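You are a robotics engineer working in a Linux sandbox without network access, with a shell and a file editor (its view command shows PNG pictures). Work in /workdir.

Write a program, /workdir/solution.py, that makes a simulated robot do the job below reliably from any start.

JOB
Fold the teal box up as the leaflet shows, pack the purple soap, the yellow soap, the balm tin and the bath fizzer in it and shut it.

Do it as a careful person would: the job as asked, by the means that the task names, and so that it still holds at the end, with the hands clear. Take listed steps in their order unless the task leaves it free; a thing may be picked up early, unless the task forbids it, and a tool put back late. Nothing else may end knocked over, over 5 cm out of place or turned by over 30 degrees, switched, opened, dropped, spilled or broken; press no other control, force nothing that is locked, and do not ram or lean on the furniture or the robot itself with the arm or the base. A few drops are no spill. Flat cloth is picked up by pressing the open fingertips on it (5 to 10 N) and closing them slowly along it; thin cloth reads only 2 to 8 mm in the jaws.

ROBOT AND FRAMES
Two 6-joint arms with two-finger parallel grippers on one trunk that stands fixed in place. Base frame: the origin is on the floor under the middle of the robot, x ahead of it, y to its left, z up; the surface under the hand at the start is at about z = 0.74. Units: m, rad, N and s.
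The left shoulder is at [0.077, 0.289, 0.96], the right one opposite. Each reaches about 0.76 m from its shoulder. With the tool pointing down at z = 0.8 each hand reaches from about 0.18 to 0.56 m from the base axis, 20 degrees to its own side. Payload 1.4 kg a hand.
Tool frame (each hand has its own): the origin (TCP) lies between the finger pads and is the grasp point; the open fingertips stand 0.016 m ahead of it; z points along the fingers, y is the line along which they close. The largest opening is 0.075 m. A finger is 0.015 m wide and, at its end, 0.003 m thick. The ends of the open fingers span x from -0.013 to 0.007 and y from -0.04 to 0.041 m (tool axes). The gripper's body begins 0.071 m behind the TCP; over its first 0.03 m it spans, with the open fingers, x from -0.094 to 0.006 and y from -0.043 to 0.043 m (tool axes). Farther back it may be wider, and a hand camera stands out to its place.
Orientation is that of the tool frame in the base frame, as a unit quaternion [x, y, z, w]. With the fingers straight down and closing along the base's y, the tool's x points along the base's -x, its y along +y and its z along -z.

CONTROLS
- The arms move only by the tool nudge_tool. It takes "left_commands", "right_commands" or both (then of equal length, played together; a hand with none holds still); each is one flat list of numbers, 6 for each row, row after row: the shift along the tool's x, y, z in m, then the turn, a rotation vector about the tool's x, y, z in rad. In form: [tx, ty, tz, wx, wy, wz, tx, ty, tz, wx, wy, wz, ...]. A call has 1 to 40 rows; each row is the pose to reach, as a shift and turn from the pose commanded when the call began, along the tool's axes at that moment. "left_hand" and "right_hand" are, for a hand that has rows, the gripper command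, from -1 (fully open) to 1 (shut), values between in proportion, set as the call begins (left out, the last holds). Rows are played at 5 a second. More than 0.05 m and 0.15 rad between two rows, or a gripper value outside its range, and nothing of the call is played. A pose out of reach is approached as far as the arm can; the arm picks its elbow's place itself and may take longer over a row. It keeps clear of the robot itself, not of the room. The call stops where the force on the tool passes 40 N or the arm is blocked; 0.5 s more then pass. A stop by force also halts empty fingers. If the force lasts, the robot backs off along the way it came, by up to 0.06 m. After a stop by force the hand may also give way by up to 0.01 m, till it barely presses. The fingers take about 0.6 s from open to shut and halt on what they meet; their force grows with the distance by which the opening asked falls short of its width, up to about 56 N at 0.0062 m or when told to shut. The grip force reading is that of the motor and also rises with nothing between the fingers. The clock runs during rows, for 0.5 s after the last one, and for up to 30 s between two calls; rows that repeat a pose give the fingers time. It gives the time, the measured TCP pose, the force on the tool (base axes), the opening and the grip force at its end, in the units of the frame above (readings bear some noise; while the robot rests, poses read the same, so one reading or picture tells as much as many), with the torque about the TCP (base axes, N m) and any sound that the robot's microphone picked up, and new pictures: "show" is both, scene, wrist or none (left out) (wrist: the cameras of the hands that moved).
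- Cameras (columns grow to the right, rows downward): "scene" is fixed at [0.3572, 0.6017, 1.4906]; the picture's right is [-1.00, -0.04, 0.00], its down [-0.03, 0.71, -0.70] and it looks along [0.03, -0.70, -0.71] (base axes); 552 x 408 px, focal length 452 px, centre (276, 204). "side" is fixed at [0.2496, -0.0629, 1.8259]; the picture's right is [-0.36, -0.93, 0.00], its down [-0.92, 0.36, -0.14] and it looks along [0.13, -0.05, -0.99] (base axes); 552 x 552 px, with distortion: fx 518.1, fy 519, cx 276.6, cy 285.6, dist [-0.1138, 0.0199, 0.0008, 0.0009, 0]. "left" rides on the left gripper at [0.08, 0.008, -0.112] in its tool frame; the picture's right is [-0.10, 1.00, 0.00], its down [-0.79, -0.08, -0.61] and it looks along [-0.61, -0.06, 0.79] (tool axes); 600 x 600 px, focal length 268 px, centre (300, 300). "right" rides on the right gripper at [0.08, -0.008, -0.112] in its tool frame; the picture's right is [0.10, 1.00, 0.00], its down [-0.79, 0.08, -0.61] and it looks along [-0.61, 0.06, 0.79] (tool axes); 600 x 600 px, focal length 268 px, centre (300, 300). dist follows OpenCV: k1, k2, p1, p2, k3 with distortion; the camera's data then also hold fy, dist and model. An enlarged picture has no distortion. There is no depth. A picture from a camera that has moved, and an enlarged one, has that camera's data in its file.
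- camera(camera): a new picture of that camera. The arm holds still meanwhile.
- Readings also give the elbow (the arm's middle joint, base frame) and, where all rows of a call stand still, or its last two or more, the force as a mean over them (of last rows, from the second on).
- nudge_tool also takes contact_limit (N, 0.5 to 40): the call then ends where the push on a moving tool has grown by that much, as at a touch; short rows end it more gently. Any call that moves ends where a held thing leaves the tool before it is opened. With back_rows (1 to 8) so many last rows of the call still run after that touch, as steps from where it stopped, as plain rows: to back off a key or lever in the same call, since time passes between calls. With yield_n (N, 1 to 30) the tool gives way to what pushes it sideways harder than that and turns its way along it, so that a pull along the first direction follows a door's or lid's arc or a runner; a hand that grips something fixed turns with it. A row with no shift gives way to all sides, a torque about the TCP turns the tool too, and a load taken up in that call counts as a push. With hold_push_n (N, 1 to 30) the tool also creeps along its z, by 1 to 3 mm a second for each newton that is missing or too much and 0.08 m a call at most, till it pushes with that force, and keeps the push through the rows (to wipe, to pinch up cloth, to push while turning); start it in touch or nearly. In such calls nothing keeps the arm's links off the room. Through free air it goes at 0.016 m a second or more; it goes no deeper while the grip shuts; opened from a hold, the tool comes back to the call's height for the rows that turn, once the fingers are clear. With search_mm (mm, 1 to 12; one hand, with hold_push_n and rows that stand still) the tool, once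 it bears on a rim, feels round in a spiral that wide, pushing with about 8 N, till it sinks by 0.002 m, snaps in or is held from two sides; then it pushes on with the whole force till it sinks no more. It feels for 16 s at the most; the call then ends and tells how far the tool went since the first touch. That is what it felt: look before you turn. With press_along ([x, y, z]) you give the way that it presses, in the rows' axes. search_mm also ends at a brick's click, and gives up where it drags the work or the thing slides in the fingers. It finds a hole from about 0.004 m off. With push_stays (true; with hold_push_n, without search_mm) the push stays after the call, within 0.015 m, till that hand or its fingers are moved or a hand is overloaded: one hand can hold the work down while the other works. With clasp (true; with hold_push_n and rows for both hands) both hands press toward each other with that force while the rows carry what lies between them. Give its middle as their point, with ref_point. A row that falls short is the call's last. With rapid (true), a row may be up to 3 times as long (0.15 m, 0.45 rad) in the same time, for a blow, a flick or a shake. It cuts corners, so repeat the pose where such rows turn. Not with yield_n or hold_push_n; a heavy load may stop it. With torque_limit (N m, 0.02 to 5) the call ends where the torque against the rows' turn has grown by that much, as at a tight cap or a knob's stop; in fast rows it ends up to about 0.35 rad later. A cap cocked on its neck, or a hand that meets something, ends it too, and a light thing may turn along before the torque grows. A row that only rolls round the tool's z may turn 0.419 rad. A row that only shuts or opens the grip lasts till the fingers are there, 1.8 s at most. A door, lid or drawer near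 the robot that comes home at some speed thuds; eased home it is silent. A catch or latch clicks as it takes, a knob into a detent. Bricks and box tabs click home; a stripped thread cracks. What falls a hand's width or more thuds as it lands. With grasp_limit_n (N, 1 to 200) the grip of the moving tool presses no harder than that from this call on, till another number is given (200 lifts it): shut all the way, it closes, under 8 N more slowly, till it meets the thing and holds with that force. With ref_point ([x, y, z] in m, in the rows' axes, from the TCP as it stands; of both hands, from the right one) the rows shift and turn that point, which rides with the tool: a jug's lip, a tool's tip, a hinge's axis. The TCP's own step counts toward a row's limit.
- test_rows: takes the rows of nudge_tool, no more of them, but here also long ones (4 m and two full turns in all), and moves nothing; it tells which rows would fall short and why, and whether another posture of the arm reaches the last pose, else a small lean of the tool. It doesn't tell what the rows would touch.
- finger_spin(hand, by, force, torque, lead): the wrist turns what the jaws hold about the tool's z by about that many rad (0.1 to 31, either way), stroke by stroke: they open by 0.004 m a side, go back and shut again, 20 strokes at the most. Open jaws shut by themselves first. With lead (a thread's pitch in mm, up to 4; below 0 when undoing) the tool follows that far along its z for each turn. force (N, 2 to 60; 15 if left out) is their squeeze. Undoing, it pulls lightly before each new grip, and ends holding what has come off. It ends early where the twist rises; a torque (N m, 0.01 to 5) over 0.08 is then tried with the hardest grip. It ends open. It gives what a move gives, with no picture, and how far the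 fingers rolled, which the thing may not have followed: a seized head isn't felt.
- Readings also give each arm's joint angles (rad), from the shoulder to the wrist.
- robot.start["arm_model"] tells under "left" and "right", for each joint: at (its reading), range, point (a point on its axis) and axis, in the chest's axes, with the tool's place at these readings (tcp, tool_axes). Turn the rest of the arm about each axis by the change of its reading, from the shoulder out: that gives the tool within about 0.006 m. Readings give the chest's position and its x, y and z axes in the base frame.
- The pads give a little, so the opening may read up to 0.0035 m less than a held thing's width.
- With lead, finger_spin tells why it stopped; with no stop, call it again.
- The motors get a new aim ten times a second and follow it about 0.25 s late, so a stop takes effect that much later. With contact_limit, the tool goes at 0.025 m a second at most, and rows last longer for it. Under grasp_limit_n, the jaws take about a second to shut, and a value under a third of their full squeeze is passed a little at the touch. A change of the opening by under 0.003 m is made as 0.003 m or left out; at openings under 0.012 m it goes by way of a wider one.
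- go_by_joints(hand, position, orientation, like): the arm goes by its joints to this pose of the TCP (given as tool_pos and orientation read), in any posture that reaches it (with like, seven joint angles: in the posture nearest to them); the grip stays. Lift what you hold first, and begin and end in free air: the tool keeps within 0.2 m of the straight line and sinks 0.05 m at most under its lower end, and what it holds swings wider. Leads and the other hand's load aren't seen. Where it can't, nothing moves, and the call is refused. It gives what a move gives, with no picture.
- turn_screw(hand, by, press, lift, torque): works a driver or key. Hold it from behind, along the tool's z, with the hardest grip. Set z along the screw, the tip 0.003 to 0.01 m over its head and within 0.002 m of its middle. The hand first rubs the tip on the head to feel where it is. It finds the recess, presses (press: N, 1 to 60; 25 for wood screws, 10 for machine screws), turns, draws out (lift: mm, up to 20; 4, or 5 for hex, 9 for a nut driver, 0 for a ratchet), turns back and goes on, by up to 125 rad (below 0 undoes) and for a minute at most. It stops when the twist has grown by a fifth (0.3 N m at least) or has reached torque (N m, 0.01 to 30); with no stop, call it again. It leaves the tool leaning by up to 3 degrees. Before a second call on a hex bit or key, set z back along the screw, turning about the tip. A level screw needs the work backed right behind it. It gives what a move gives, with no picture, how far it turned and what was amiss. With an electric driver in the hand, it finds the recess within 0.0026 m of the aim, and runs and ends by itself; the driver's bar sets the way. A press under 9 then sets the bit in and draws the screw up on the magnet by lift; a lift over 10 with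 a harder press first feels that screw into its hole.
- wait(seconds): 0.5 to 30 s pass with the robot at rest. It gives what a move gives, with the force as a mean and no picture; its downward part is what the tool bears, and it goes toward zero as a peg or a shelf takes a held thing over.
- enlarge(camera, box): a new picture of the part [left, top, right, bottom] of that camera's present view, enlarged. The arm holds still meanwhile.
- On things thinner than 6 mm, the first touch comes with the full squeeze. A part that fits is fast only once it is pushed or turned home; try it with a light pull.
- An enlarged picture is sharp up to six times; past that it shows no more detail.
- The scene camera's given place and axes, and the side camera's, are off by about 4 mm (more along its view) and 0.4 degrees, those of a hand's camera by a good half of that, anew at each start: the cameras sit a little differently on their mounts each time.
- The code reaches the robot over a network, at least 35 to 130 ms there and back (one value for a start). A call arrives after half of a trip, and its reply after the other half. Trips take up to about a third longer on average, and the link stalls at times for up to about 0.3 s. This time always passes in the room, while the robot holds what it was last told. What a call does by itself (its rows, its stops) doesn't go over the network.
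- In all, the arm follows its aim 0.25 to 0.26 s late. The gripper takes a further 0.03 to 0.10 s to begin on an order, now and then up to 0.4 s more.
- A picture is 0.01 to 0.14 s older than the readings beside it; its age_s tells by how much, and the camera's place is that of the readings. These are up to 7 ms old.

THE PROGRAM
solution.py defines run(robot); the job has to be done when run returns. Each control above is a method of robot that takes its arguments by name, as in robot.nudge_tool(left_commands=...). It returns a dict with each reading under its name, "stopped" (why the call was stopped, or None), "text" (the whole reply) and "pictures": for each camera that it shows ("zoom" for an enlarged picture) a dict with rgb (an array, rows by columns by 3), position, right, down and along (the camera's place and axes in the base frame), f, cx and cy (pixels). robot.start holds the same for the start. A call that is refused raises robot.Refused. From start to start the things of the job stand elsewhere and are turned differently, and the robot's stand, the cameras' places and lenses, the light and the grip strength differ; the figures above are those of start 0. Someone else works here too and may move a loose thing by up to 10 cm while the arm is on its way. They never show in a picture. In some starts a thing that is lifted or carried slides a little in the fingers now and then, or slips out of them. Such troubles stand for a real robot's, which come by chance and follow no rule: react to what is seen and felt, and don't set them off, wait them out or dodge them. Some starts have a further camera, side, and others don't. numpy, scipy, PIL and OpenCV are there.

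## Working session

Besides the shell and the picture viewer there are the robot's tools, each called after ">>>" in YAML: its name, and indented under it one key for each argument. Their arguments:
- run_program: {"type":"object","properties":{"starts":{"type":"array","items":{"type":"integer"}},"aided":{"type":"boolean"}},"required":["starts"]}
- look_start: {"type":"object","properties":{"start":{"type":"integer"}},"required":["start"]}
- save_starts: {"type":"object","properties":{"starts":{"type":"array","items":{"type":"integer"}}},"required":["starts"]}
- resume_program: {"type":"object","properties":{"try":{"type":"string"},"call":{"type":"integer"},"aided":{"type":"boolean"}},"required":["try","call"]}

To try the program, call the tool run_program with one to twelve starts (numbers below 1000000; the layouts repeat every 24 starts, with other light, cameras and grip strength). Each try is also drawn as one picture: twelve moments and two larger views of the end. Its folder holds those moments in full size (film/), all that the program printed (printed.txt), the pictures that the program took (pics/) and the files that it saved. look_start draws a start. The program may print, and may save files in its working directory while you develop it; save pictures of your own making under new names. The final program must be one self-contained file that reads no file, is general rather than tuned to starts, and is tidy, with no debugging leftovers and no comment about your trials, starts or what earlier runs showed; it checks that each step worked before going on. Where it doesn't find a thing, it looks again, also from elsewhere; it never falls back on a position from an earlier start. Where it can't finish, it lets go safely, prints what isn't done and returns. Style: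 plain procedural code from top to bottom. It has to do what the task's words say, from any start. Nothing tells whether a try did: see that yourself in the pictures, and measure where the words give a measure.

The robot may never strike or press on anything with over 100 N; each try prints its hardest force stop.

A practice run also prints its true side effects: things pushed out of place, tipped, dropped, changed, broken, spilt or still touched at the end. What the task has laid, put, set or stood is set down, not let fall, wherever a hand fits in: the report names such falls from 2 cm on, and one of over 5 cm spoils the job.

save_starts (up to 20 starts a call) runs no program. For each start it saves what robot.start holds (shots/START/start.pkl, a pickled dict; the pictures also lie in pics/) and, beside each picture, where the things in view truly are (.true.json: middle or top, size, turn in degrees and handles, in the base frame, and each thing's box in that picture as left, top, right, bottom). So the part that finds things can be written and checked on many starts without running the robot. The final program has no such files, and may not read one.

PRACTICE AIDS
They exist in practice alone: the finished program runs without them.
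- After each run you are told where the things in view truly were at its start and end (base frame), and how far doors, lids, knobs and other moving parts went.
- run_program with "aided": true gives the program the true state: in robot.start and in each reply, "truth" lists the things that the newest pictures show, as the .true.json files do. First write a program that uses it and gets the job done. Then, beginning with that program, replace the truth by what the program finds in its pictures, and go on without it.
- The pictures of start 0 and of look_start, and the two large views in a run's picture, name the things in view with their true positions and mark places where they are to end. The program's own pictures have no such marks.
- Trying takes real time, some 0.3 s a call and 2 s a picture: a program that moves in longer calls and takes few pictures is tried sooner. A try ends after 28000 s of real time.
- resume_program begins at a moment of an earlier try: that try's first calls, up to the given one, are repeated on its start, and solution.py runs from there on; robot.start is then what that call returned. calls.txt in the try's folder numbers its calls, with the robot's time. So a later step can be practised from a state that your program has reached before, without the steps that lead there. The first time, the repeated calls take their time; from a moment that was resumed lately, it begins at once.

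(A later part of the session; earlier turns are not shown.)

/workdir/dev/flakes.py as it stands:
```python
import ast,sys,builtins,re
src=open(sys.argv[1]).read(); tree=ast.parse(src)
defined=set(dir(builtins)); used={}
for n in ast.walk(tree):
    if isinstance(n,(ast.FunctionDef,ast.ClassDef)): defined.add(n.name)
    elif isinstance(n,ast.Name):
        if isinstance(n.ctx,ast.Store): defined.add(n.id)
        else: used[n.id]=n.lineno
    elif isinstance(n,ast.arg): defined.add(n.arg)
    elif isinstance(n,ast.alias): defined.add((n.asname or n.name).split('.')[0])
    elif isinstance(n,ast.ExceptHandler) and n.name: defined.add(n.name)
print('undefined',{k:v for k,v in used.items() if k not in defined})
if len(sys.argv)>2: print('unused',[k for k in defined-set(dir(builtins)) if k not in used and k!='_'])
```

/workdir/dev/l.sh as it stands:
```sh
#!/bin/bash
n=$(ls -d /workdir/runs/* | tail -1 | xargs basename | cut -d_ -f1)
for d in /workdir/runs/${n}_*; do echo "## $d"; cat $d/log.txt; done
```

>>> run_program:
  starts: [48,49,50,51,52,53]
  aided: true

```text
start 48: the program ran to its end; ended at 934 s after 646 calls; force stops 0; side effects: none; picture: runs/123_start48/film.png
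truly, at the start (base frame, m): teal box middle [0.394, 0.01, 0.741], turned -111.0 degrees; purple soap middle [0.426, 0.179, 0.751], turned 137.0 degrees; teal box inside top [0.396, 0.009, 0.743], turned -111.0 degrees; yellow soap middle [0.253, -0.265, 0.751], turned -175.0 degrees; balm tin middle [0.245, 0.231, 0.75], turned 130.0 degrees; bath fizzer middle [0.486, -0.266, 0.752], turned 159.0 degrees; teal box left front ear middle [0.34, 0.151, 0.741], turned to -0.0 degrees (shut 90.0, open 0.0); teal box wall top middle [0.279, 0.054, 0.741], turned to -0.0 degrees (shut 90.0, open 0.0); teal box front wall middle [0.302, 0.045, 0.741], turned to -0.0 degrees (shut 90.0, open 0.0); teal box right side middle [0.354, -0.096, 0.741], turned to 0.0 degrees (shut 90.0, open 0.0); teal box inner wall middle [0.256, 0.062, 0.741], turned to 0.0 degrees (shut 90.0, open 0.0); teal box right back ear middle [0.445, -0.13, 0.741], turned to 0.0 degrees (shut 90.0, open 0.0); teal box left side middle [0.434, 0.116, 0.741], turned to 0.0 degrees (shut 90.0, open 0.0); teal box right front ear middle [0.26, -0.06, 0.741], turned to -0.0 degrees (shut 90.0, open 0.0); teal box right lid wing middle [0.538, -0.156, 0.741], turned to 0.0 degrees (shut 90.0, open 0.0); teal box back wall middle [0.486, -0.025, 0.741], turned to -0.0 degrees (shut 90.0, open 0.0)
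truly, at the end (base frame, m): teal box middle [0.374, -0.07, 0.741], turned 0.0 degrees; purple soap middle [0.334, -0.039, 0.754], turned -179.0 degrees; teal box inside top [0.374, -0.068, 0.743], turned 0.0 degrees; balm tin middle [0.412, -0.035, 0.753], turned -168.0 degrees; bath fizzer middle [0.334, -0.093, 0.755], turned -93.0 degrees; teal box wall top middle [0.374, -0.144, 0.785], turned to 85.1 degrees (shut 90.0, open 0.0); teal box left front ear middle [0.309, -0.144, 0.763], turned to 89.5 degrees (shut 90.0, open 0.0); teal box lid middle [0.374, -0.065, 0.783], turned to 92.0 degrees (shut 90.0, open 0.0); teal box left lid wing middle [0.29, -0.068, 0.767], turned to 101.0 degrees (shut 90.0, open 0.0); teal box lid flap middle [0.374, -0.136, 0.764], turned to 88.0 degrees (shut 90.0, open 0.0); teal box inner wall middle [0.374, -0.14, 0.764], turned to 93.9 degrees (shut 90.0, open 0.0); teal box front wall middle [0.374, -0.147, 0.763], turned to 89.3 degrees (shut 90.0, open 0.0); teal box left side middle [0.282, -0.071, 0.763], turned to 89.2 degrees (shut 90.0, open 0.0); teal box left back ear middle [0.306, 0.003, 0.763], turned to 89.5 degrees (shut 90.0, open 0.0); teal box right front ear middle [0.439, -0.143, 0.763], turned to 89.5 degrees (shut 90.0, open 0.0); teal box back wall middle [0.373, 0.007, 0.763], turned to 89.2 degrees (shut 90.0, open 0.0)
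truly, parts that move: teal box left front ear turns from 90 (shut) to 0 (open) degrees: -0 at the start, -3.8 to 150.9 on the way, 89.5 at the end; teal box wall top turns from 90 (shut) to 0 (open) degrees: -0 at the start, -0 to 97.6 on the way, 85.1 at the end; teal box front wall turns from 90 (shut) to 0 (open) degrees: -0 at the start, -0 to 91.4 on the way, 89.3 at the end; teal box right side turns from 90 (shut) to 0 (open) degrees: 0 at the start, 0 to 135.6 on the way, 89.2 at the end; teal box inner wall turns from 90 (shut) to 0 (open) degrees: 0 at the start, 0 to 109 on the way, 93.9 at the end; teal box right back ear turns from 90 (shut) to 0 (open) degrees: 0 at the start, -2.5 to 151.9 on the way, 89.5 at the end; teal box left side turns from 90 (shut) to 0 (open) degrees: 0 at the start, 0 to 136.2 on the way, 89.2 at the end; teal box right front ear turns from 90 (shut) to 0 (open) degrees: -0 at the start, -2.5 to 156.4 on the way, 89.5 at the end

start 49: the program ran to its end; ended at 912 s after 632 calls; force stops 0; side effects: none; picture: runs/123_start49/film.png
truly, at the start (base frame, m): teal box middle [0.417, 0.082, 0.741], turned -86.0 degrees; purple soap middle [0.517, 0.274, 0.751], turned 9.0 degrees; teal box inside top [0.418, 0.082, 0.743], turned -86.0 degrees; yellow soap middle [0.409, -0.383, 0.751], turned 153.0 degrees; balm tin middle [0.338, 0.294, 0.75], turned -80.0 degrees; bath fizzer middle [0.62, -0.145, 0.752], turned -24.0 degrees; teal box left front ear middle [0.309, 0.188, 0.741], turned to -0.0 degrees (shut 90.0, open 0.0); teal box left side middle [0.409, 0.194, 0.741], turned to 0.0 degrees (shut 90.0, open 0.0); teal box front wall middle [0.319, 0.075, 0.741], turned to -0.0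 degrees (shut 90.0, open 0.0); teal box wall top middle [0.294, 0.074, 0.741], turned to -0.0 degrees (shut 90.0, open 0.0); teal box inner wall middle [0.269, 0.072, 0.741], turned to 0.0 degrees (shut 90.0, open 0.0); teal box left back ear middle [0.507, 0.2, 0.741], turned to 0.0 degrees (shut 90.0, open 0.0); teal box back wall middle [0.515, 0.088, 0.741], turned to -0.0 degrees (shut 90.0, open 0.0); teal box right front ear middle [0.324, -0.038, 0.741], turned to -0.0 degrees (shut 90.0, open 0.0); teal box right side middle [0.424, -0.031, 0.741], turned to 0.0 degrees (shut 90.0, open 0.0); teal box left lid wing middle [0.604, 0.197, 0.741], turned to 0.0 degrees (shut 90.0, open 0.0)
truly, at the end (base frame, m): teal box middle [0.378, -0.063, 0.741], turned 1.0 degrees; purple soap middle [0.336, -0.032, 0.754], turned 1.0 degrees; teal box inside top [0.378, -0.062, 0.743], turned 1.0 degrees; yellow soap middle [0.416, -0.082, 0.754], turned -179.0 degrees; balm tin middle [0.418, -0.028, 0.753], turned -77.0 degrees; bath fizzer middle [0.34, -0.086, 0.755], turned -118.0 degrees; teal box wall top middle [0.38, -0.137, 0.785], turned to 86.5 degrees (shut 90.0, open 0.0); teal box left front ear middle [0.315, -0.138, 0.763], turned to 89.5 degrees (shut 90.0, open 0.0); teal box left lid wing middle [0.294, -0.062, 0.767], turned to 100.2 degrees (shut 90.0, open 0.0); teal box lid middle [0.378, -0.058, 0.783], turned to 92.1 degrees (shut 90.0, open 0.0); teal box left side middle [0.287, -0.066, 0.763], turned to 89.2 degrees (shut 90.0, open 0.0); teal box lid flap middle [0.38, -0.129, 0.765], turned to 87.9 degrees (shut 90.0, open 0.0); teal box inner wall middle [0.38, -0.133, 0.764], turned to 92.5 degrees (shut 90.0, open 0.0); teal box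 front wall middle [0.38, -0.14, 0.763], turned to 89.3 degrees (shut 90.0, open 0.0); teal box left back ear middle [0.309, 0.008, 0.763], turned to 89.5 degrees (shut 90.0, open 0.0); teal box right front ear middle [0.445, -0.135, 0.763], turned to 89.5 degrees (shut 90.0, open 0.0)
truly, parts that move: teal box left front ear turns from 90 (shut) to 0 (open) degrees: -0 at the start, -4.6 to 150.9 on the way, 89.5 at the end; teal box left side turns from 90 (shut) to 0 (open) degrees: 0 at the start, 0 to 136.6 on the way, 89.2 at the end; teal box front wall turns from 90 (shut) to 0 (open) degrees: -0 at the start, -0 to 91.3 on the way, 89.3 at the end; teal box wall top turns from 90 (shut) to 0 (open) degrees: -0 at the start, -0 to 99.7 on the way, 86.5 at the end; teal box inner wall turns from 90 (shut) to 0 (open) degrees: 0 at the start, 0 to 109.3 on the way, 92.5 at the end; teal box left back ear turns from 90 (shut) to 0 (open) degrees: 0 at the start, -4.5 to 148.6 on the way, 89.5 at the end; teal box back wall turns from 90 (shut) to 0 (open) degrees: -0 at the start, -1.2 to 90.6 on the way, 89.1 at the end; teal box right front ear turns from 90 (shut) to 0 (open) degrees: -0 at the start, -3.8 to 150.9 on the way, 89.5 at the end

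start 50: the program ran to its end; ended at 858 s after 595 calls; force stops 0; side effects: none; picture: runs/123_start50/film.png
truly, at the start (base frame, m): teal box middle [0.337, 0.037, 0.741], turned -92.0 degrees; purple soap middle [0.291, 0.367, 0.751], turned -171.0 degrees; teal box inside top [0.339, 0.037, 0.743], turned -92.0 degrees; yellow soap middle [0.244, -0.247, 0.751], turned -47.0 degrees; balm tin middle [0.493, 0.247, 0.75], turned -131.0 degrees; bath fizzer middle [0.365, -0.213, 0.752], turned -140.0 degrees; teal box left side middle [0.34, 0.15, 0.741], turned to 0.0 degrees (shut 90.0, open 0.0); teal box left back ear middle [0.438, 0.147, 0.741], turned to 0.0 degrees (shut 90.0, open 0.0); teal box left front ear middle [0.24, 0.153, 0.741], turned to -0.0 degrees (shut 90.0, open 0.0); teal box right front ear middle [0.234, -0.073, 0.741], turned to -0.0 degrees (shut 90.0, open 0.0); teal box right side middle [0.334, -0.076, 0.741], turned to 0.0 degrees (shut 90.0, open 0.0); teal box back wall middle [0.435, 0.034, 0.741], turned to -0.0 degrees (shut 90.0, open 0.0); teal box front wall middle [0.239, 0.04, 0.741], turned to -0.0 degrees (shut 90.0, open 0.0); teal box left lid wing middle [0.534, 0.135, 0.741], turned to 0.0 degrees (shut 90.0, open 0.0); teal box wall top middle [0.214, 0.041, 0.741], turned to -0.0 degrees (shut 90.0, open 0.0); teal box inner wall middle [0.19, 0.041, 0.741], turned to 0.0 degrees (shut 90.0, open 0.0)
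truly, at the end (base frame, m): teal box middle [0.381, -0.07, 0.741], turned 2.0 degrees; purple soap middle [0.343, -0.036, 0.754], turned -178.0 degrees; teal box inside top [0.381, -0.068, 0.743], turned 2.0 degrees; yellow soap middle [0.341, -0.089, 0.754], turned 3.0 degrees; balm tin middle [0.419, -0.029, 0.753], turned -121.0 degrees; bath fizzer middle [0.416, -0.085, 0.755], turned -155.0 degrees; teal box wall top middle [0.385, -0.143, 0.785], turned to 87.5 degrees (shut 90.0, open 0.0); teal box left front ear middle [0.32, -0.146, 0.763], turned to 89.5 degrees (shut 90.0, open 0.0); teal box left lid wing middle [0.297, -0.07, 0.768], turned to 99.7 degrees (shut 90.0, open 0.0); teal box lid middle [0.381, -0.063, 0.784], turned to 92.3 degrees (shut 90.0, open 0.0); teal box left side middle [0.29, -0.074, 0.763], turned to 89.1 degrees (shut 90.0, open 0.0); teal box lid flap middle [0.384, -0.135, 0.766], turned to 87.4 degrees (shut 90.0, open 0.0); teal box inner wall middle [0.384, -0.139, 0.764], turned to 91.5 degrees (shut 90.0, open 0.0); teal box front wall middle [0.385, -0.146, 0.763], turned to 89.3 degrees (shut 90.0, open 0.0); teal box left back ear middle [0.311, 0.001, 0.763], turned to 89.4 degrees (shut 90.0, open 0.0); teal box right front ear middle [0.449, -0.14, 0.763], turned to 89.5 degrees (shut 90.0, open 0.0)
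truly, parts that move: teal box left side turns from 90 (shut) to 0 (open) degrees: 0 at the start, 0 to 136.7 on the way, 89.1 at the end; teal box left back ear turns from 90 (shut) to 0 (open) degrees: 0 at the start, -4.8 to 146.8 on the way, 89.4 at the end; teal box left front ear turns from 90 (shut) to 0 (open) degrees: -0 at the start, -4.8 to 149.9 on the way, 89.5 at the end; teal box right front ear turns from 90 (shut) to 0 (open) degrees: -0 at the start, -1.7 to 152.5 on the way, 89.5 at the end; teal box right side turns from 90 (shut) to 0 (open) degrees: 0 at the start, 0 to 135.1 on the way, 88.9 at the end; teal box back wall turns from 90 (shut) to 0 (open) degrees: -0 at the start, -1.1 to 90.7 on the way, 88.1 at the end; teal box front wall turns from 90 (shut) to 0 (open) degrees: -0 at the start, -0 to 90 on the way, 89.3 at the end; teal box left lid wing turns from 90 (shut) to 0 (open) degrees: 0 at the start, 0 to 169.6 on the way, 99.7 at the end

start 51: the program ran to its end; ended at 950 s after 661 calls; force stops 0; side effects: none; picture: runs/123_start51/film.png
truly, at the start (base frame, m): teal box middle [0.385, 0.051, 0.741], turned -48.0 degrees; purple soap middle [0.44, 0.322, 0.751], turned -97.0 degrees; teal box inside top [0.386, 0.052, 0.743], turned -48.0 degrees; yellow soap middle [0.382, -0.248, 0.751], turned 100.0 degrees; balm tin middle [0.271, 0.351, 0.75], turned -93.0 degrees; bath fizzer middle [0.502, -0.255, 0.752], turned -157.0 degrees; teal box left back ear middle [0.381, 0.2, 0.741], turned to 0.0 degrees (shut 90.0, open 0.0); teal box wall top middle [0.293, -0.032, 0.741], turned to -0.0 degrees (shut 90.0, open 0.0); teal box inner wall middle [0.275, -0.048, 0.741], turned to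 0.0 degrees (shut 90.0, open 0.0); teal box front wall middle [0.312, -0.015, 0.741], turned to -0.0 degrees (shut 90.0, open 0.0); teal box right front ear middle [0.386, -0.1, 0.741], turned to -0.0 degrees (shut 90.0, open 0.0); teal box left side middle [0.309, 0.135, 0.741], turned to 0.0 degrees (shut 90.0, open 0.0); teal box left lid wing middle [0.459, 0.258, 0.741], turned to 0.0 degrees (shut 90.0, open 0.0); teal box back wall middle [0.458, 0.117, 0.741], turned to -0.0 degrees (shut 90.0, open 0.0); teal box right side middle [0.461, -0.033, 0.741], turned to 0.0 degrees (shut 90.0, open 0.0); teal box left front ear middle [0.234, 0.067, 0.741], turned to -0.0 degrees (shut 90.0, open 0.0)
truly, at the end (base frame, m): teal box middle [0.362, -0.098, 0.741], turned -2.0 degrees; teal box inside top [0.362, -0.096, 0.743], turned -2.0 degrees; yellow soap middle [0.319, -0.113, 0.754], turned 178.0 degrees; balm tin middle [0.402, -0.063, 0.753], turned -141.0 degrees; bath fizzer middle [0.398, -0.12, 0.755], turned 118.0 degrees; teal box wall top middle [0.36, -0.171, 0.785], turned to 86.2 degrees (shut 90.0, open 0.0); teal box lid middle [0.362, -0.091, 0.783], turned to 93.7 degrees (shut 90.0, open 0.0); teal box left front ear middle [0.296, -0.169, 0.763], turned to 89.5 degrees (shut 90.0, open 0.0); teal box left lid wing middle [0.278, -0.091, 0.767], turned to 98.7 degrees (shut 90.0, open 0.0); teal box left side middle [0.27, -0.095, 0.763], turned to 89.3 degrees (shut 90.0, open 0.0); teal box lid flap middle [0.36, -0.163, 0.765], turned to 85.9 degrees (shut 90.0, open 0.0); teal box inner wall middle [0.36, -0.167, 0.764], turned to 92.8 degrees (shut 90.0, open 0.0); teal box front wall middle [0.36, -0.174, 0.763], turned to 89.3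 degrees (shut 90.0, open 0.0); teal box left back ear middle [0.297, -0.022, 0.763], turned to 89.4 degrees (shut 90.0, open 0.0); teal box right front ear middle [0.425, -0.173, 0.763], turned to 89.5 degrees (shut 90.0, open 0.0); teal box back wall middle [0.364, -0.02, 0.763], turned to 87.2 degrees (shut 90.0, open 0.0)
truly, parts that move: teal box left back ear turns from 90 (shut) to 0 (open) degrees: 0 at the start, -3.6 to 149.4 on the way, 89.4 at the end; teal box wall top turns from 90 (shut) to 0 (open) degrees: -0 at the start, -0 to 98.5 on the way, 86.2 at the end; teal box inner wall turns from 90 (shut) to 0 (open) degrees: 0 at the start, 0 to 110.6 on the way, 92.8 at the end; teal box front wall turns from 90 (shut) to 0 (open) degrees: -0 at the start, -0 to 91.7 on the way, 89.3 at the end; teal box right front ear turns from 90 (shut) to 0 (open) degrees: -0 at the start, -3.8 to 151.1 on the way, 89.5 at the end; teal box left side turns from 90 (shut) to 0 (open) degrees: 0 at the start, 0 to 136.1 on the way, 89.3 at the end; teal box left lid wing turns from 90 (shut) to 0 (open) degrees: 0 at the start, 0 to 169.3 on the way, 98.7 at the end; teal box back wall turns from 90 (shut) to 0 (open) degrees: -0 at the start, -1 to 90.6 on the way, 87.2 at the end

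start 52: the program ran to its end; ended at 940 s after 643 calls; force stops 0; side effects: none; picture: runs/123_start52/film.png
truly, at the start (base frame, m): teal box middle [0.456, -0.064, 0.741], turned -102.0 degrees; purple soap middle [0.367, 0.288, 0.751], turned 32.0 degrees; teal box inside top [0.458, -0.064, 0.743], turned -102.0 degrees; yellow soap middle [0.516, -0.263, 0.751], turned -139.0 degrees; balm tin middle [0.615, 0.089, 0.75], turned 100.0 degrees; bath fizzer middle [0.488, -0.423, 0.752], turned 87.0 degrees; teal box left front ear middle [0.383, 0.068, 0.741], turned to -0.0 degrees (shut 90.0, open 0.0); teal box inner wall middle [0.312, -0.032, 0.741], turned to 0.0 degrees (shut 90.0, open 0.0); teal box wall top middle [0.336, -0.037, 0.741], turned to -0.0 degrees (shut 90.0, open 0.0); teal box front wall middle [0.36, -0.042, 0.741], turned to -0.0 degrees (shut 90.0, open 0.0); teal box right front ear middle [0.334, -0.152, 0.741], turned to -0.0 degrees (shut 90.0, open 0.0); teal box left side middle [0.481, 0.047, 0.741], turned to 0.0 degrees (shut 90.0, open 0.0); teal box right side middle [0.432, -0.174, 0.741], turned to 0.0 degrees (shut 90.0, open 0.0); teal box right back ear middle [0.527, -0.195, 0.741], turned to 0.0 degrees (shut 90.0, open 0.0); teal box left back ear middle [0.576, 0.026, 0.741], turned to 0.0 degrees (shut 90.0, open 0.0); teal box back wall middle [0.552, -0.085, 0.741], turned to -0.0 degrees (shut 90.0, open 0.0)
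truly, at the end (base frame, m): teal box middle [0.372, -0.1, 0.741], turned -1.0 degrees; purple soap middle [0.408, -0.066, 0.754], turned -1.0 degrees; teal box inside top [0.372, -0.098, 0.743], turned -1.0 degrees; yellow soap middle [0.409, -0.118, 0.754], turned 179.0 degrees; balm tin middle [0.334, -0.064, 0.753], turned 120.0 degrees; bath fizzer middle [0.334, -0.12, 0.755], turned -177.0 degrees; teal box wall top middle [0.37, -0.174, 0.785], turned to 89.0 degrees (shut 90.0, open 0.0); teal box left front ear middle [0.306, -0.172, 0.763], turned to 89.5 degrees (shut 90.0, open 0.0); teal box left lid wing middle [0.288, -0.094, 0.767], turned to 100.7 degrees (shut 90.0, open 0.0); teal box lid middle [0.372, -0.093, 0.783], turned to 93.6 degrees (shut 90.0, open 0.0); teal box left side middle [0.28, -0.098, 0.763], turned to 89.2 degrees (shut 90.0, open 0.0); teal box lid flap middle [0.371, -0.165, 0.765], turned to 85.9 degrees (shut 90.0, open 0.0); teal box inner wall middle [0.37, -0.17, 0.764], turned to 90.0 degrees (shut 90.0, open 0.0); teal box front wall middle [0.37, -0.177, 0.763], turned to 89.3 degrees (shut 90.0, open 0.0); teal box left back ear middle [0.307, -0.025, 0.763], turned to 89.3 degrees (shut 90.0, open 0.0); teal box right front ear middle [0.435, -0.175, 0.763], turned to 89.5 degrees (shut 90.0, open 0.0)
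truly, parts that move: teal box left front ear turns from 90 (shut) to 0 (open) degrees: -0 at the start, -2.6 to 149.8 on the way, 89.5 at the end; teal box inner wall turns from 90 (shut) to 0 (open) degrees: 0 at the start, 0 to 108.7 on the way, 90 at the end; teal box wall top turns from 90 (shut) to 0 (open) degrees: -0 at the start, -0 to 98.2 on the way, 89 at the end; teal box front wall turns from 90 (shut) to 0 (open) degrees: -0 at the start, -0 to 92.1 on the way, 89.3 at the end; teal box right front ear turns from 90 (shut) to 0 (open) degrees: -0 at the start, -3.3 to 153.2 on the way, 89.5 at the end; teal box left side turns from 90 (shut) to 0 (open) degrees: 0 at the start, 0 to 135.6 on the way, 89.2 at the end; teal box right side turns from 90 (shut) to 0 (open) degrees: 0 at the start, 0 to 136 on the way, 89.2 at the end; teal box right back ear turns from 90 (shut) to 0 (open) degrees: 0 at the start, -3.3 to 151.8 on the way, 89.3 at the end

start 53: the program ran to its end; ended at 951 s after 669 calls; force stops 0; side effects: none; picture: runs/123_start53/film.png
truly, at the start (base frame, m): teal box middle [0.311, 0.036, 0.741], turned -113.0 degrees; purple soap middle [0.261, 0.307, 0.751], turned -16.0 degrees; teal box inside top [0.313, 0.036, 0.743], turned -113.0 degrees; yellow soap middle [0.245, -0.38, 0.751], turned 60.0 degrees; balm tin middle [0.509, 0.145, 0.75], turned 39.0 degrees; bath fizzer middle [0.232, -0.254, 0.752], turned 128.0 degrees; teal box left side middle [0.356, 0.14, 0.741], turned to 0.0 degrees (shut 90.0, open 0.0); teal box left front ear middle [0.264, 0.18, 0.741], turned to -0.0 degrees (shut 90.0, open 0.0); teal box right back ear middle [0.357, -0.106, 0.741], turned to 0.0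 degrees (shut 90.0, open 0.0); teal box front wall middle [0.221, 0.075, 0.741], turned to -0.0 degrees (shut 90.0, open 0.0); teal box right lid wing middle [0.449, -0.135, 0.741], turned to 0.0 degrees (shut 90.0, open 0.0); teal box wall top middle [0.198, 0.085, 0.741], turned to -0.0 degrees (shut 90.0, open 0.0); teal box left back ear middle [0.446, 0.102, 0.741], turned to 0.0 degrees (shut 90.0, open 0.0); teal box inner wall middle [0.176, 0.095, 0.741], turned to 0.0 degrees (shut 90.0, open 0.0); teal box right side middle [0.267, -0.068, 0.741], turned to 0.0 degrees (shut 90.0, open 0.0); teal box back wall middle [0.402, -0.002, 0.741], turned to -0.0 degrees (shut 90.0, open 0.0)
truly, at the end (base frame, m): teal box middle [0.372, -0.076, 0.741], turned 0.0 degrees; purple soap middle [0.41, -0.042, 0.754], turned 0.0 degrees; teal box inside top [0.372, -0.074, 0.743], turned 0.0 degrees; yellow soap middle [0.408, -0.094, 0.754], turned -1.0 degrees; balm tin middle [0.334, -0.041, 0.753], turned 127.0 degrees; bath fizzer middle [0.333, -0.097, 0.755], turned 62.0 degrees; teal box wall top middle [0.372, -0.149, 0.785], turned to 89.1 degrees (shut 90.0, open 0.0); teal box left front ear middle [0.307, -0.149, 0.763], turned to 89.5 degrees (shut 90.0, open 0.0); teal box left lid wing middle [0.288, -0.072, 0.768], turned to 100.1 degrees (shut 90.0, open 0.0); teal box lid middle [0.372, -0.07, 0.784], turned to 91.9 degrees (shut 90.0, open 0.0); teal box left side middle [0.28, -0.075, 0.763], turned to 89.1 degrees (shut 90.0, open 0.0); teal box lid flap middle [0.372, -0.142, 0.766], turned to 87.9 degrees (shut 90.0, open 0.0); teal box inner wall middle [0.372, -0.146, 0.763], turned to 89.9 degrees (shut 90.0, open 0.0); teal box front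 wall middle [0.372, -0.153, 0.763], turned to 89.3 degrees (shut 90.0, open 0.0); teal box left back ear middle [0.305, -0.002, 0.763], turned to 89.4 degrees (shut 90.0, open 0.0); teal box right front ear middle [0.436, -0.15, 0.763], turned to 89.5 degrees (shut 90.0, open 0.0)
truly, parts that move: teal box left side turns from 90 (shut) to 0 (open) degrees: 0 at the start, 0 to 136.1 on the way, 89.1 at the end; teal box left front ear turns from 90 (shut) to 0 (open) degrees: -0 at the start, -3.6 to 147 on the way, 89.5 at the end; teal box right back ear turns from 90 (shut) to 0 (open) degrees: 0 at the start, -3.5 to 152.4 on the way, 89.4 at the end; teal box front wall turns from 90 (shut) to 0 (open) degrees: -0 at the start, -0 to 91.4 on the way, 89.3 at the end; teal box right lid wing turns from 90 (shut) to 0 (open) degrees: 0 at the start, 0 to 172 on the way, 96.3 at the end; teal box wall top turns from 90 (shut) to 0 (open) degrees: -0 at the start, -0 to 98.5 on the way, 89.1 at the end; teal box left back ear turns from 90 (shut) to 0 (open) degrees: 0 at the start, -3.5 to 146.5 on the way, 89.4 at the end; teal box inner wall turns from 90 (shut) to 0 (open) degrees: 0 at the start, 0 to 109.1 on the way, 89.9 at the end
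```

```bash
cd /workdir; dev/l.sh | grep "##\|!!\| end \|DONE\|Failed:" | grep -v "LOOK True\|heard: click" | cut -c1-170
```

```text
## /workdir/runs/123_start48
30 !!FAILED park ['bath fizzer'] the bath fizzer has been moved
41 !!FAILED park ['bath fizzer'] the bath fizzer has been moved
724 !!FAILED fold_flap ['left wing'] the left wing does not stay in
933 end bw=89.2 fw=89.3 iw=93.9 lbe=89.5 lfe=89.5 ls=89.2 lw=101.0 lid=92.0 rfe=89.5 tuck=88.0 wt=85.1 [[0.374, -0.07, 0.741], 0.0, 0]
933 DONE
## /workdir/runs/123_start49
48 !!FAILED park ['purple soap'] the purple soap has been moved
56 !!FAILED park ['purple soap'] the purple soap has been moved
701 !!FAILED fold_flap ['left wing'] the left wing does not stay in
911 end fw=89.3 iw=92.5 lbe=89.5 lfe=89.5 ls=89.2 lw=100.2 lid=92.1 rfe=89.5 tuck=87.9 wt=86.5 [[0.378, -0.063, 0.741], 1.0, 0]
911 DONE
## /workdir/runs/123_start50
857 end fw=89.3 iw=91.5 lbe=89.4 lfe=89.5 ls=89.1 lw=99.7 lid=92.3 rfe=89.5 tuck=87.4 wt=87.5 [[0.381, -0.07, 0.741], 2.0, 0]
857 DONE
## /workdir/runs/123_start51
321 !!LIMIT right joint 3 9.4 call 218 fold_ears
324 !!LIMIT right joint 3 3.9 call 219 fold_ears
689 !!FAILED fold_flap ['left wing'] the left wing does not come up
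736 !!FAILED fold_flap ['left wing'] the left wing does not stay in
950 end bw=87.2 fw=89.3 iw=92.8 lbe=89.4 lfe=89.5 ls=89.3 lw=98.7 lid=93.7 rfe=89.5 tuck=85.9 wt=86.2 [[0.362, -0.098, 0.741], -2.0, 0]
950 DONE
## /workdir/runs/123_start52
94 !!FAILED park ['balm tin'] the balm tin has been moved
512 !!UNSEEN bath fizzer
514 !!FAILED pack ['bath fizzer'] the bath fizzer has been moved
939 end fw=89.3 iw=90.0 lbe=89.3 lfe=89.5 ls=89.2 lw=100.7 lid=93.6 rfe=89.5 tuck=85.9 wt=89.0 [[0.372, -0.1, 0.741], -1.0, 0]
939 DONE
## /workdir/runs/123_start53
624 !!FAILED fold_flap ['right wing'] the right wing does not stay in
727 !!FAILED fold_flap ['left wing'] the left wing does not stay in
950 end fw=89.3 iw=89.9 lbe=89.4 lfe=89.5 ls=89.1 lw=100.1 lid=91.9 rfe=89.5 tuck=87.9 wt=89.1 [[0.372, -0.076, 0.741], 0.0, 0]
950 DONE
```

```bash
cd /workdir && cat dev/final.py && python3 dev/final.py /tmp/final.py && wc /tmp/final.py && python3 dev/flakes.py /tmp/final.py
```

```text
import re,glob,sys
s=''.join(open(f).read() for f in sorted(glob.glob('/workdir/src/*.py')))
s='\n'.join(l for l in s.split('\n') if not re.match(r'\s*(LOG|ALL|TELL|TELL_LID|SNAP|CHECK)\(',l))
s=s.replace("        except Failed as failure:\n            if not left","        except Failed:\n            if not left").replace("    off = look_at(h, name)","    look_at(h, name)")
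s=re.sub(r'\n{4,}','\n\n\n',s)
open(sys.argv[1] if len(sys.argv)>1 else '/workdir/solution.py','w').write(s)
compile(s,'solution','exec')
print(len(s.split('\n')),'lines; longest',max(map(len,s.split('\n'))))
1513 lines; longest 136
 1512  9330 69176 /tmp/final.py
undefined {}
```

```bash
cd /workdir && sed -n 1,420p /tmp/final.py
```

```text
"""Fold the teal mailer box as its leaflet shows, pack the four things in it and shut it."""
from types import SimpleNamespace

import cv2
import numpy as np
from scipy.spatial.transform import Rotation

S = SimpleNamespace()  # what is known of the robot, the box and the things to pack
HANDS = ('left', 'right')
SIGN = {'left': 1, 'right': -1}
OTHER = {'left': 'right', 'right': 'left'}
TABLE = 0.74


class Failed(Exception):
    """A step could not be done."""


# ---------------------------------------------------------------- poses

def pose(R, p):
    M = np.eye(4)
    M[:3, :3], M[:3, 3] = R, p
    return M


def turn(v):
    return Rotation.from_rotvec(v).as_matrix()


def rotvec(R):
    return Rotation.from_matrix(R).as_rotvec()


def Rx(deg):
    return turn([np.radians(deg), 0, 0])


def Ry(deg):
    return turn([0, np.radians(deg), 0])


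def Rz(deg):
    return turn([0, 0, np.radians(deg)])


def apply(M, p):
    return np.asarray(p, float) @ M[:3, :3].T + M[:3, 3]


def between(A, B, t):
    R = A[:3, :3] @ turn(t * rotvec(A[:3, :3].T @ B[:3, :3]))
    return pose(R, A[:3, 3] + t * (B[:3, 3] - A[:3, 3]))


def shifted(M, d):
    return pose(M[:3, :3], M[:3, 3] + d)


def cos_sin(deg):
    return np.cos(np.radians(deg)), np.sin(np.radians(deg))


def polar(radius, deg):
    return radius * np.array(cos_sin(deg))


DOWN = np.diag([-1.0, 1.0, -1.0])
TIP = np.array([0.0, 0.0, 0.016])  # between the fingertips, in the tool frame


# ---------------------------------------------------------------- arms

UPPER, FORE, BEND, WRIST = 0.264, 0.25224, 0.24017, 0.074
FLANGE = np.array([0.044, 0.0, 0.1663])
JOINT_LOW = np.array([-2.57, -1.52, BEND + 0.15, -1.52, 0.05, -2.045])
JOINT_HIGH = np.array([3.0, 2.04, 3.04, 1.52, 3.09, 2.045])
STIFFNESS = np.array([75.0, 75.0, 75.0, 11.0, 11.0, 10.0])  # N m / rad
DRAG = np.radians([0.33, 0.70, 0.62, 0.45, 0.38, 0.52])  # how far friction leaves a joint behind its aim
PLAY = np.radians([0.18, 0.05, 0.0, 0.08, 0.08, 0.09])  # how far a link stays behind its motor


def fk(h, q):
    s = SIGN[h]
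    A = turn([0, 0, -s * q[0]])
    angles = np.array([q[1], q[1] + q[2] - BEND, q[1] + q[2] + q[3]])
    links = np.array([UPPER, FORE, WRIST])
    R = A @ turn([0, angles[2], 0]) @ turn([-s * (q[4] - np.pi / 2), 0, 0]) @ turn([0, 0, -s * q[5]])
    return pose(R, A @ [0.02 + links @ np.sin(angles), 0, links @ np.cos(angles)] + [0.06, 0.3 * s, 0.96] + R @ FLANGE)


def ik(h, M):
    s = SIGN[h]
    p = apply(M, -FLANGE) - [0.06, 0.3 * s, 0.96]
    yaw = np.arctan2(p[1], p[0])
    R = turn([0, 0, -yaw]) @ M[:3, :3]
    pitch = np.arctan2(R[0, 2], R[2, 2]) % (2 * np.pi)
    lean = np.arcsin(np.clip(R[1, 2], -1, 1))
    u, w = np.hypot(p[0], p[1]) - 0.02 - WRIST * np.sin(pitch), p[2] - WRIST * np.cos(pitch)
    elbow = np.arccos(np.clip((u * u + w * w - UPPER ** 2 - FORE ** 2) / (2 * UPPER * FORE), -1, 1))
    shoulder = np.arctan2(u, w) - np.arctan2(FORE * np.sin(elbow), UPPER + FORE * np.cos(elbow))
    x = (turn([0, pitch, 0]) @ turn([-lean, 0, 0])).T @ R[:, 0]
    return np.array([-s * yaw, shoulder, elbow + BEND, pitch - shoulder - elbow - BEND,
                     np.pi / 2 + s * lean, -s * np.arctan2(x[1], x[0])])


def reach_margin(h, M):
    """Degrees left to the nearest joint limit or to the stretched arm."""
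    q = ik(h, M)
    return np.degrees(min((q - JOINT_LOW).min(), (JOINT_HIGH - q).min()))


def jacobian(h, q, point):
    here = apply(fk(h, q), point)
    return np.array([(apply(fk(h, q + d), point) - here) / 1e-5 for d in 1e-5 * np.eye(6)]).T


def reading(h):
    return pose(Rotation.from_quat(S.reply[h + '_orientation']).as_matrix(), S.reply[h + '_tool_pos'])


def link_joints(h):
    return ik(h, reading(h)) - PLAY * S.way[h]


def true_pose(h, q, calibration):
    return shifted(fk(h, q + calibration[:6]), calibration[6:9])


def where(h):
    return true_pose(h, link_joints(h), S.calibration[h])


def joints_for(h, M):
    return ik(h, shifted(M, -S.calibration[h][6:9])) - S.calibration[h][:6]


def aimed(h):
    return true_pose(h, S.aim[h], S.calibration[h])


def pressing(h, M, force, point=TIP):
    """The pose to aim at so that the soft arm, held up at M, presses with this force."""
    q = ik(h, M)
    return fk(h, q + jacobian(h, q, point).T @ np.asarray(force, float) / STIFFNESS)


def felt(h, point=TIP):
    """The force that the hand exerts, from how far the joints are from their aim."""
    q = link_joints(h)
    weight = 1 / np.array([0.5, 1, 1, 0.12, 0.12, 0.1])
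    torque = STIFFNESS * (S.aim[h] - q)
    return np.linalg.lstsq(jacobian(h, q, point).T * weight[:, None], torque * weight, rcond=None)[0]


def take_stock(h):
    """Take the arm's commanded pose to be the measured one."""
    S.command[h] = reading(h)
    S.aim[h] = ik(h, S.command[h])
    S.way[h] = np.zeros(6)


def begin(robot):
    S.robot, S.reply, S.clicks, S.things, S.on_edge = robot, robot.start, 0, {}, {}
    S.command, S.aim, S.way, S.adrift = {}, {}, {}, set()
    S.calibration = {h: np.zeros(15) for h in HANDS}
    for h in HANDS:
        take_stock(h)


def order(control, **arguments):
    """Call one of the robot's controls, keep its readings and count the clicks that it heard."""
    try:
        S.reply = control(**arguments)
    except S.robot.Refused as refusal:
        raise Failed(f'a move was refused: {refusal}') from None
    S.clicks += S.reply['text'].count('click')


def row_count(A, B, step):
    d = np.linalg.inv(A) @ B
    return max(1, int(np.ceil(max(np.linalg.norm(d[:3, 3]), 0.33 * np.linalg.norm(rotvec(d[:3, :3]))) / step - 1e-6)))


def play_rows(rows, gap, options):
    """Play rows of joint angles, leading each joint by its friction."""
    commands = [{h: S.command[h] for h in rows}]
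    for row in zip(*rows.values()):
        last, goal = commands[-1], {}
        for h, q in zip(rows, row):
            S.way[h] = np.clip(S.way[h] + np.clip(3 * (q - S.aim[h]) / DRAG, -1, 1), -1, 1)
            S.aim[h] = q
            goal[h] = fk(h, np.clip(q + S.way[h] * (DRAG + PLAY), JOINT_LOW, JOINT_HIGH))
        count = max(row_count(last[h], goal[h], 0.047) for h in rows)
        commands += [{h: between(last[h], goal[h], (i + 1) / count) for h in rows} for i in range(count)]
    for first in range(1, len(commands), 40):
        call = {h + '_hand': float(np.clip(1 - 2 * gap[h] / 0.075, -1, 1)) for h in gap}
        for h in rows:
            steps = [np.linalg.inv(S.command[h]) @ row[h] for row in commands[first:first + 40]]
            call[h + '_commands'] = [float(x) for M in steps for x in (*M[:3, 3], *rotvec(M[:3, :3]))]
        order(S.robot.nudge_tool, **call, **options)
        S.command.update(commands[first:first + 40][-1])
        if S.reply['stopped'] or 'out of reach' in S.reply['text']:
            for h in rows:
                take_stock(h)
                S.adrift.add(h)
            raise Failed('a move was cut short')


def move(paths, gap=None, step=0.033, by_joints=False, linger=0, **options):
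    """Take the hands through their poses together, at `step` metres a row; `gap` sets the jaws."""
    gap = gap or {}
    paths = {h: p if isinstance(p, list) else [p] for h, p in paths.items()}
    paths.update({h: [aimed(h)] for h in gap if h not in paths})
    rows = {h: [] for h in paths}
    last = {h: aimed(h) for h in paths}
    for i in range(max(len(p) for p in paths.values())):
        goal = {h: p[min(i, len(p) - 1)] for h, p in paths.items()}
        count = max(row_count(last[h], goal[h], step) for h in paths)
        for h in paths:
            a, b = joints_for(h, last[h]), joints_for(h, goal[h])
            for t in np.arange(1, count + 1) / count:
                rows[h].append(a + t * (b - a) if by_joints else joints_for(h, between(last[h], goal[h], t)))
        last = goal
    play_rows({h: r + r[-1:] * linger for h, r in rows.items()}, gap, options)


def settle(goals, within=0.0015):
    """Bring hands that are in free air right to their poses."""
    for _ in range(2):
        off = [h for h, M in goals.items() if np.linalg.norm(apply(where(h), TIP) - apply(M, TIP)) > within]
        if not off:
            return
        rows = {}
        for h in off:
            error = joints_for(h, goals[h]) - link_joints(h)
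            rows[h] = [S.aim[h] + np.where(error * S.way[h] > 0, error, 0.5 * error)] * 2
        play_rows(rows, {}, {})


def push_along(h, path, most, step=0.012):
    """Take a hand through its poses one by one, each time leading it by the resistance that it feels."""
    for M in path:
        force = felt(h)
        move({h: pressing(h, M, force * min(1, most / (np.linalg.norm(force) + 1e-6)))}, step=step)


def relax(*hands):
    """Stop pushing: aim at where the hands are."""
    move({h: where(h) for h in hands}, step=0.012)


def regain(h):
    """After a move was cut short, give the hand a commanded pose that is known again."""
    M = fk(h, S.aim[h])
    order(S.robot.go_by_joints, hand=h, position=M[:3, 3].tolist(),
          orientation=Rotation.from_matrix(M[:3, :3]).as_quat().tolist())
    S.command[h], S.way[h] = M, np.zeros(6)
    S.adrift.discard(h)


def pause(seconds):
    order(S.robot.wait, seconds=seconds)


def jaws(h):
    return S.reply[h + '_grip_width']


# ---------------------------------------------------------------- the box as a model
# Box frame: origin in the middle of the base, on the card's middle plane; x toward the lid, y to the left.

HALF = 0.00135  # half the card's thickness


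def mirrored(points):
    return points + [(x, -y) for x, y in points[::-1]]


def panel(parent, point, axis, corners):
    """A panel of the flat blank (given in mm) with points along the edges of both its faces."""
    p = np.array(corners) / 1000
    if np.sum(p[:, 0] * np.roll(p[:, 1], -1) - p[:, 1] * np.roll(p[:, 0], -1)) < 0:
        p = p[::-1]
    rim, along = [], []
    for a, b in zip(p, np.roll(p, -1, 0)):
        length = np.linalg.norm(b - a)
        count = max(1, round(length / 0.005))
        for z in (HALF, -HALF):
            rim += [[*(a + (b - a) * (i + 0.5) / count), z] for i in range(count)]
            along += [[*((b - a) / length), 0]] * count
    grid = np.mgrid[-0.17:0.3:0.014, -0.133:0.135:0.014].reshape(2, -1).T
    face = [[*g, 0] for g in grid if cv2.pointPolygonTest(np.float32(p * 1000), tuple(g * 1000), False) > 0]
    return SimpleNamespace(parent=parent, point=np.array([*point, 0]) / 1000, axis=np.array([*axis, 0.0]),
                           corners=p, rim=np.array(rim), along=np.array(along), face=np.array(face).reshape(-1, 3))


def blank():
    panels = {
        'base': panel(None, (0, 0), (1, 0), mirrored([(-76.5, 91.5), (76.5, 91.5)])),
        'front': panel('base', (-76.5, 0), (0, 1), mirrored([(-119.5, 92.5), (-76.5, 92.5)])),
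        'top': panel('front', (-119.5, 0), (0, 1), mirrored([(-126.5, 92.5), (-119.5, 92.5)])),
        'inner': panel('top', (-126.5, 0), (0, 1), mirrored(
            [(-167.5, 33), (-170.3, 33), (-170.3, 67), (-167.5, 67), (-167.5, 85.5), (-126.5, 88.5)])),
        'back': panel('base', (76.5, 0), (0, -1), mirrored([(76.5, 91.5), (120.5, 91.5)])),
        'lid': panel('back', (120.5, 0), (0, -1), mirrored([(120.5, 88), (263.5, 88)])),
        'tuck': panel('lid', (263.5, 0), (0, -1), mirrored([(263.5, 82), (298.6, 70.5)]))}
    wall = [(-74.4, 91.5), (74.4, 91.5), (74.4, 134.4), (-74.4, 134.4)]
    ear = [(73.3, 95), (124, 95), (124, 123), (105, 132.8), (73.3, 132.8)]
    wing = [(126.5, 88), (127.5, 94), (132, 101), (142.5, 109), (164, 122), (243.6, 122), (257, 88)]
    for h, s in SIGN.items():
        panels[h + ' side'] = panel('base', (0, 91.5 * s), (s, 0), [(x, s * y) for x, y in wall])
        panels[h + ' front ear'] = panel(h + ' side', (-73.3, 0), (0, 1), [(-x, s * y) for x, y in ear])
        panels[h + ' back ear'] = panel(h + ' side', (73.3, 0), (0, -1), [(x, s * y) for x, y in ear])
        panels[h + ' wing'] = panel('lid', (0, 88 * s), (s, 0), [(x, s * y) for x, y in wing])
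    return panels


PANELS = blank()


def box_frame(place=None):
    x, y, yaw = S.place if place is None else place
    return pose(turn([0, 0, yaw]), [x, y, TABLE + HALF])


def panel_poses(place, folds):
    poses = {'base': box_frame(place)}
    for name, p in PANELS.items():
        if p.parent:
            R = turn(p.axis * np.radians(folds.get(name, 0)))
            poses[name] = poses[p.parent] @ pose(R, p.point - R @ p.point)
    return poses


# ---------------------------------------------------------------- pictures

GRIPPER = np.s_[380:, 105:525]  # the part of a hand camera's picture that shows the gripper's body


def make_view(h, picture):
    """A hand camera's picture, colour-balanced on the card and sorted into card, background and the rest."""
    rgb = cv2.GaussianBlur(picture['rgb'].astype(np.float32), (0, 0), 0.7)
    total = rgb.sum(2) + 12
    card = ((rgb[..., 1] - rgb[..., 0]) / total > 0.12) & ((rgb[..., 2] - rgb[..., 0]) / total > 0.08)
    if h not in S.balance and card.sum() > 3000:
        S.balance[h] = np.float32([40, 80, 74] / np.median(rgb[card], 0))
    rgb *= S.balance.get(h, 1)
    red, green, blue = cv2.split(rgb)
    total = red + green + blue + 12
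    teal = np.minimum(green - red, 1.3 * (blue - red)) / total
    clear = (teal < 0.03) & ((((red - blue) / total > 0.125) & (total > 100)) | (total > 260))
    clear[GRIPPER] = False
    given = pose(np.c_[picture['right'], picture['down'], picture['along']], picture['position'])
    return SimpleNamespace(hand=h, rgb=rgb, red=red, teal=teal, clear=np.float32(clear),
                           vote=np.float32(teal > 0.1) - clear, f=picture['f'],
                           centre=np.array([picture['cx'], picture['cy']]), q=link_joints(h),
                           mount=np.linalg.inv(reading(h)) @ given, error=np.zeros(6))


def take_views(hands=HANDS):
    return [make_view(h, S.robot.camera(camera=h)['pictures'][h]) for h in hands]


def camera_pose(view, calibration=None):
    c = S.calibration[view.hand] if calibration is None else calibration
    return nudged(true_pose(view.hand, view.q, c) @ pose(turn(c[12:]), c[9:12]) @ view.mount, view.error)


def nudged(C, e):
    return pose(turn(e[3:]) @ C[:3, :3], C[:3, 3] + e[:3])


def project(view, C, points):
    d = (points - C[:3, 3]) @ C[:3, :3]
    return d[..., :2] / np.maximum(d[..., 2:], 0.001) * view.f + view.centre


def lookup(image, uv):
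    u, v = np.float32(uv[..., 0] - 0.5), np.float32(uv[..., 1] - 0.5)
    return cv2.remap(image, u, v, cv2.INTER_LINEAR, borderMode=cv2.BORDER_CONSTANT)


def in_front(corners, near=0.02):
    """The part of a polygon, in camera axes, that lies in front of the camera."""
    if corners[:, 2].min() >= near:
        return corners
    kept = []
    for a, b in zip(corners, np.roll(corners, -1, 0)):
        if a[2] >= near:
            kept.append(a)
        if (a[2] >= near) != (b[2] >= near):
            kept.append(a + (b - a) * (near - a[2]) / (b[2] - a[2]))
    return np.array(kept)


def silhouette(view, C, poses):
    mask = np.zeros(view.red.shape, np.uint8)
    inverse = np.linalg.inv(C)
    for name, M in poses.items():
        A = inverse @ M
        for z in (HALF, -HALF):
            d = in_front(PANELS[name].corners @ A[:3, :2].T + z * A[:3, 2] + A[:3, 3])
            if len(d) > 2:
                uv = d[:, :2] / d[:, 2:] * view.f + view.centre - 0.5
                cv2.fillPoly(mask, [np.int32(np.round(uv * 16))], 1, shift=4)
    return mask


def find_edges(view, C, poses, reach):
    """For points on the model's outline: their panel, their place on it, the edge seen near by, its normal."""
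    names = list(poses)
    which = np.concatenate([[i] * len(PANELS[n].rim) for i, n in enumerate(names)])
    local = np.concatenate([PANELS[n].rim for n in names])
    points = np.concatenate([apply(poses[n], PANELS[n].rim) for n in names])
    twins = np.concatenate([apply(poses[n], PANELS[n].rim * [1, 1, -1]) for n in names])
    along = np.concatenate([PANELS[n].along @ poses[n][:3, :3].T for n in names])
    uv = project(view, C, points)
    t = project(view, C, points + 0.001 * along) - uv
    normal = np.c_[t[:, 1], -t[:, 0]] / (np.linalg.norm(t, axis=1, keepdims=True) + 1e-12)
```

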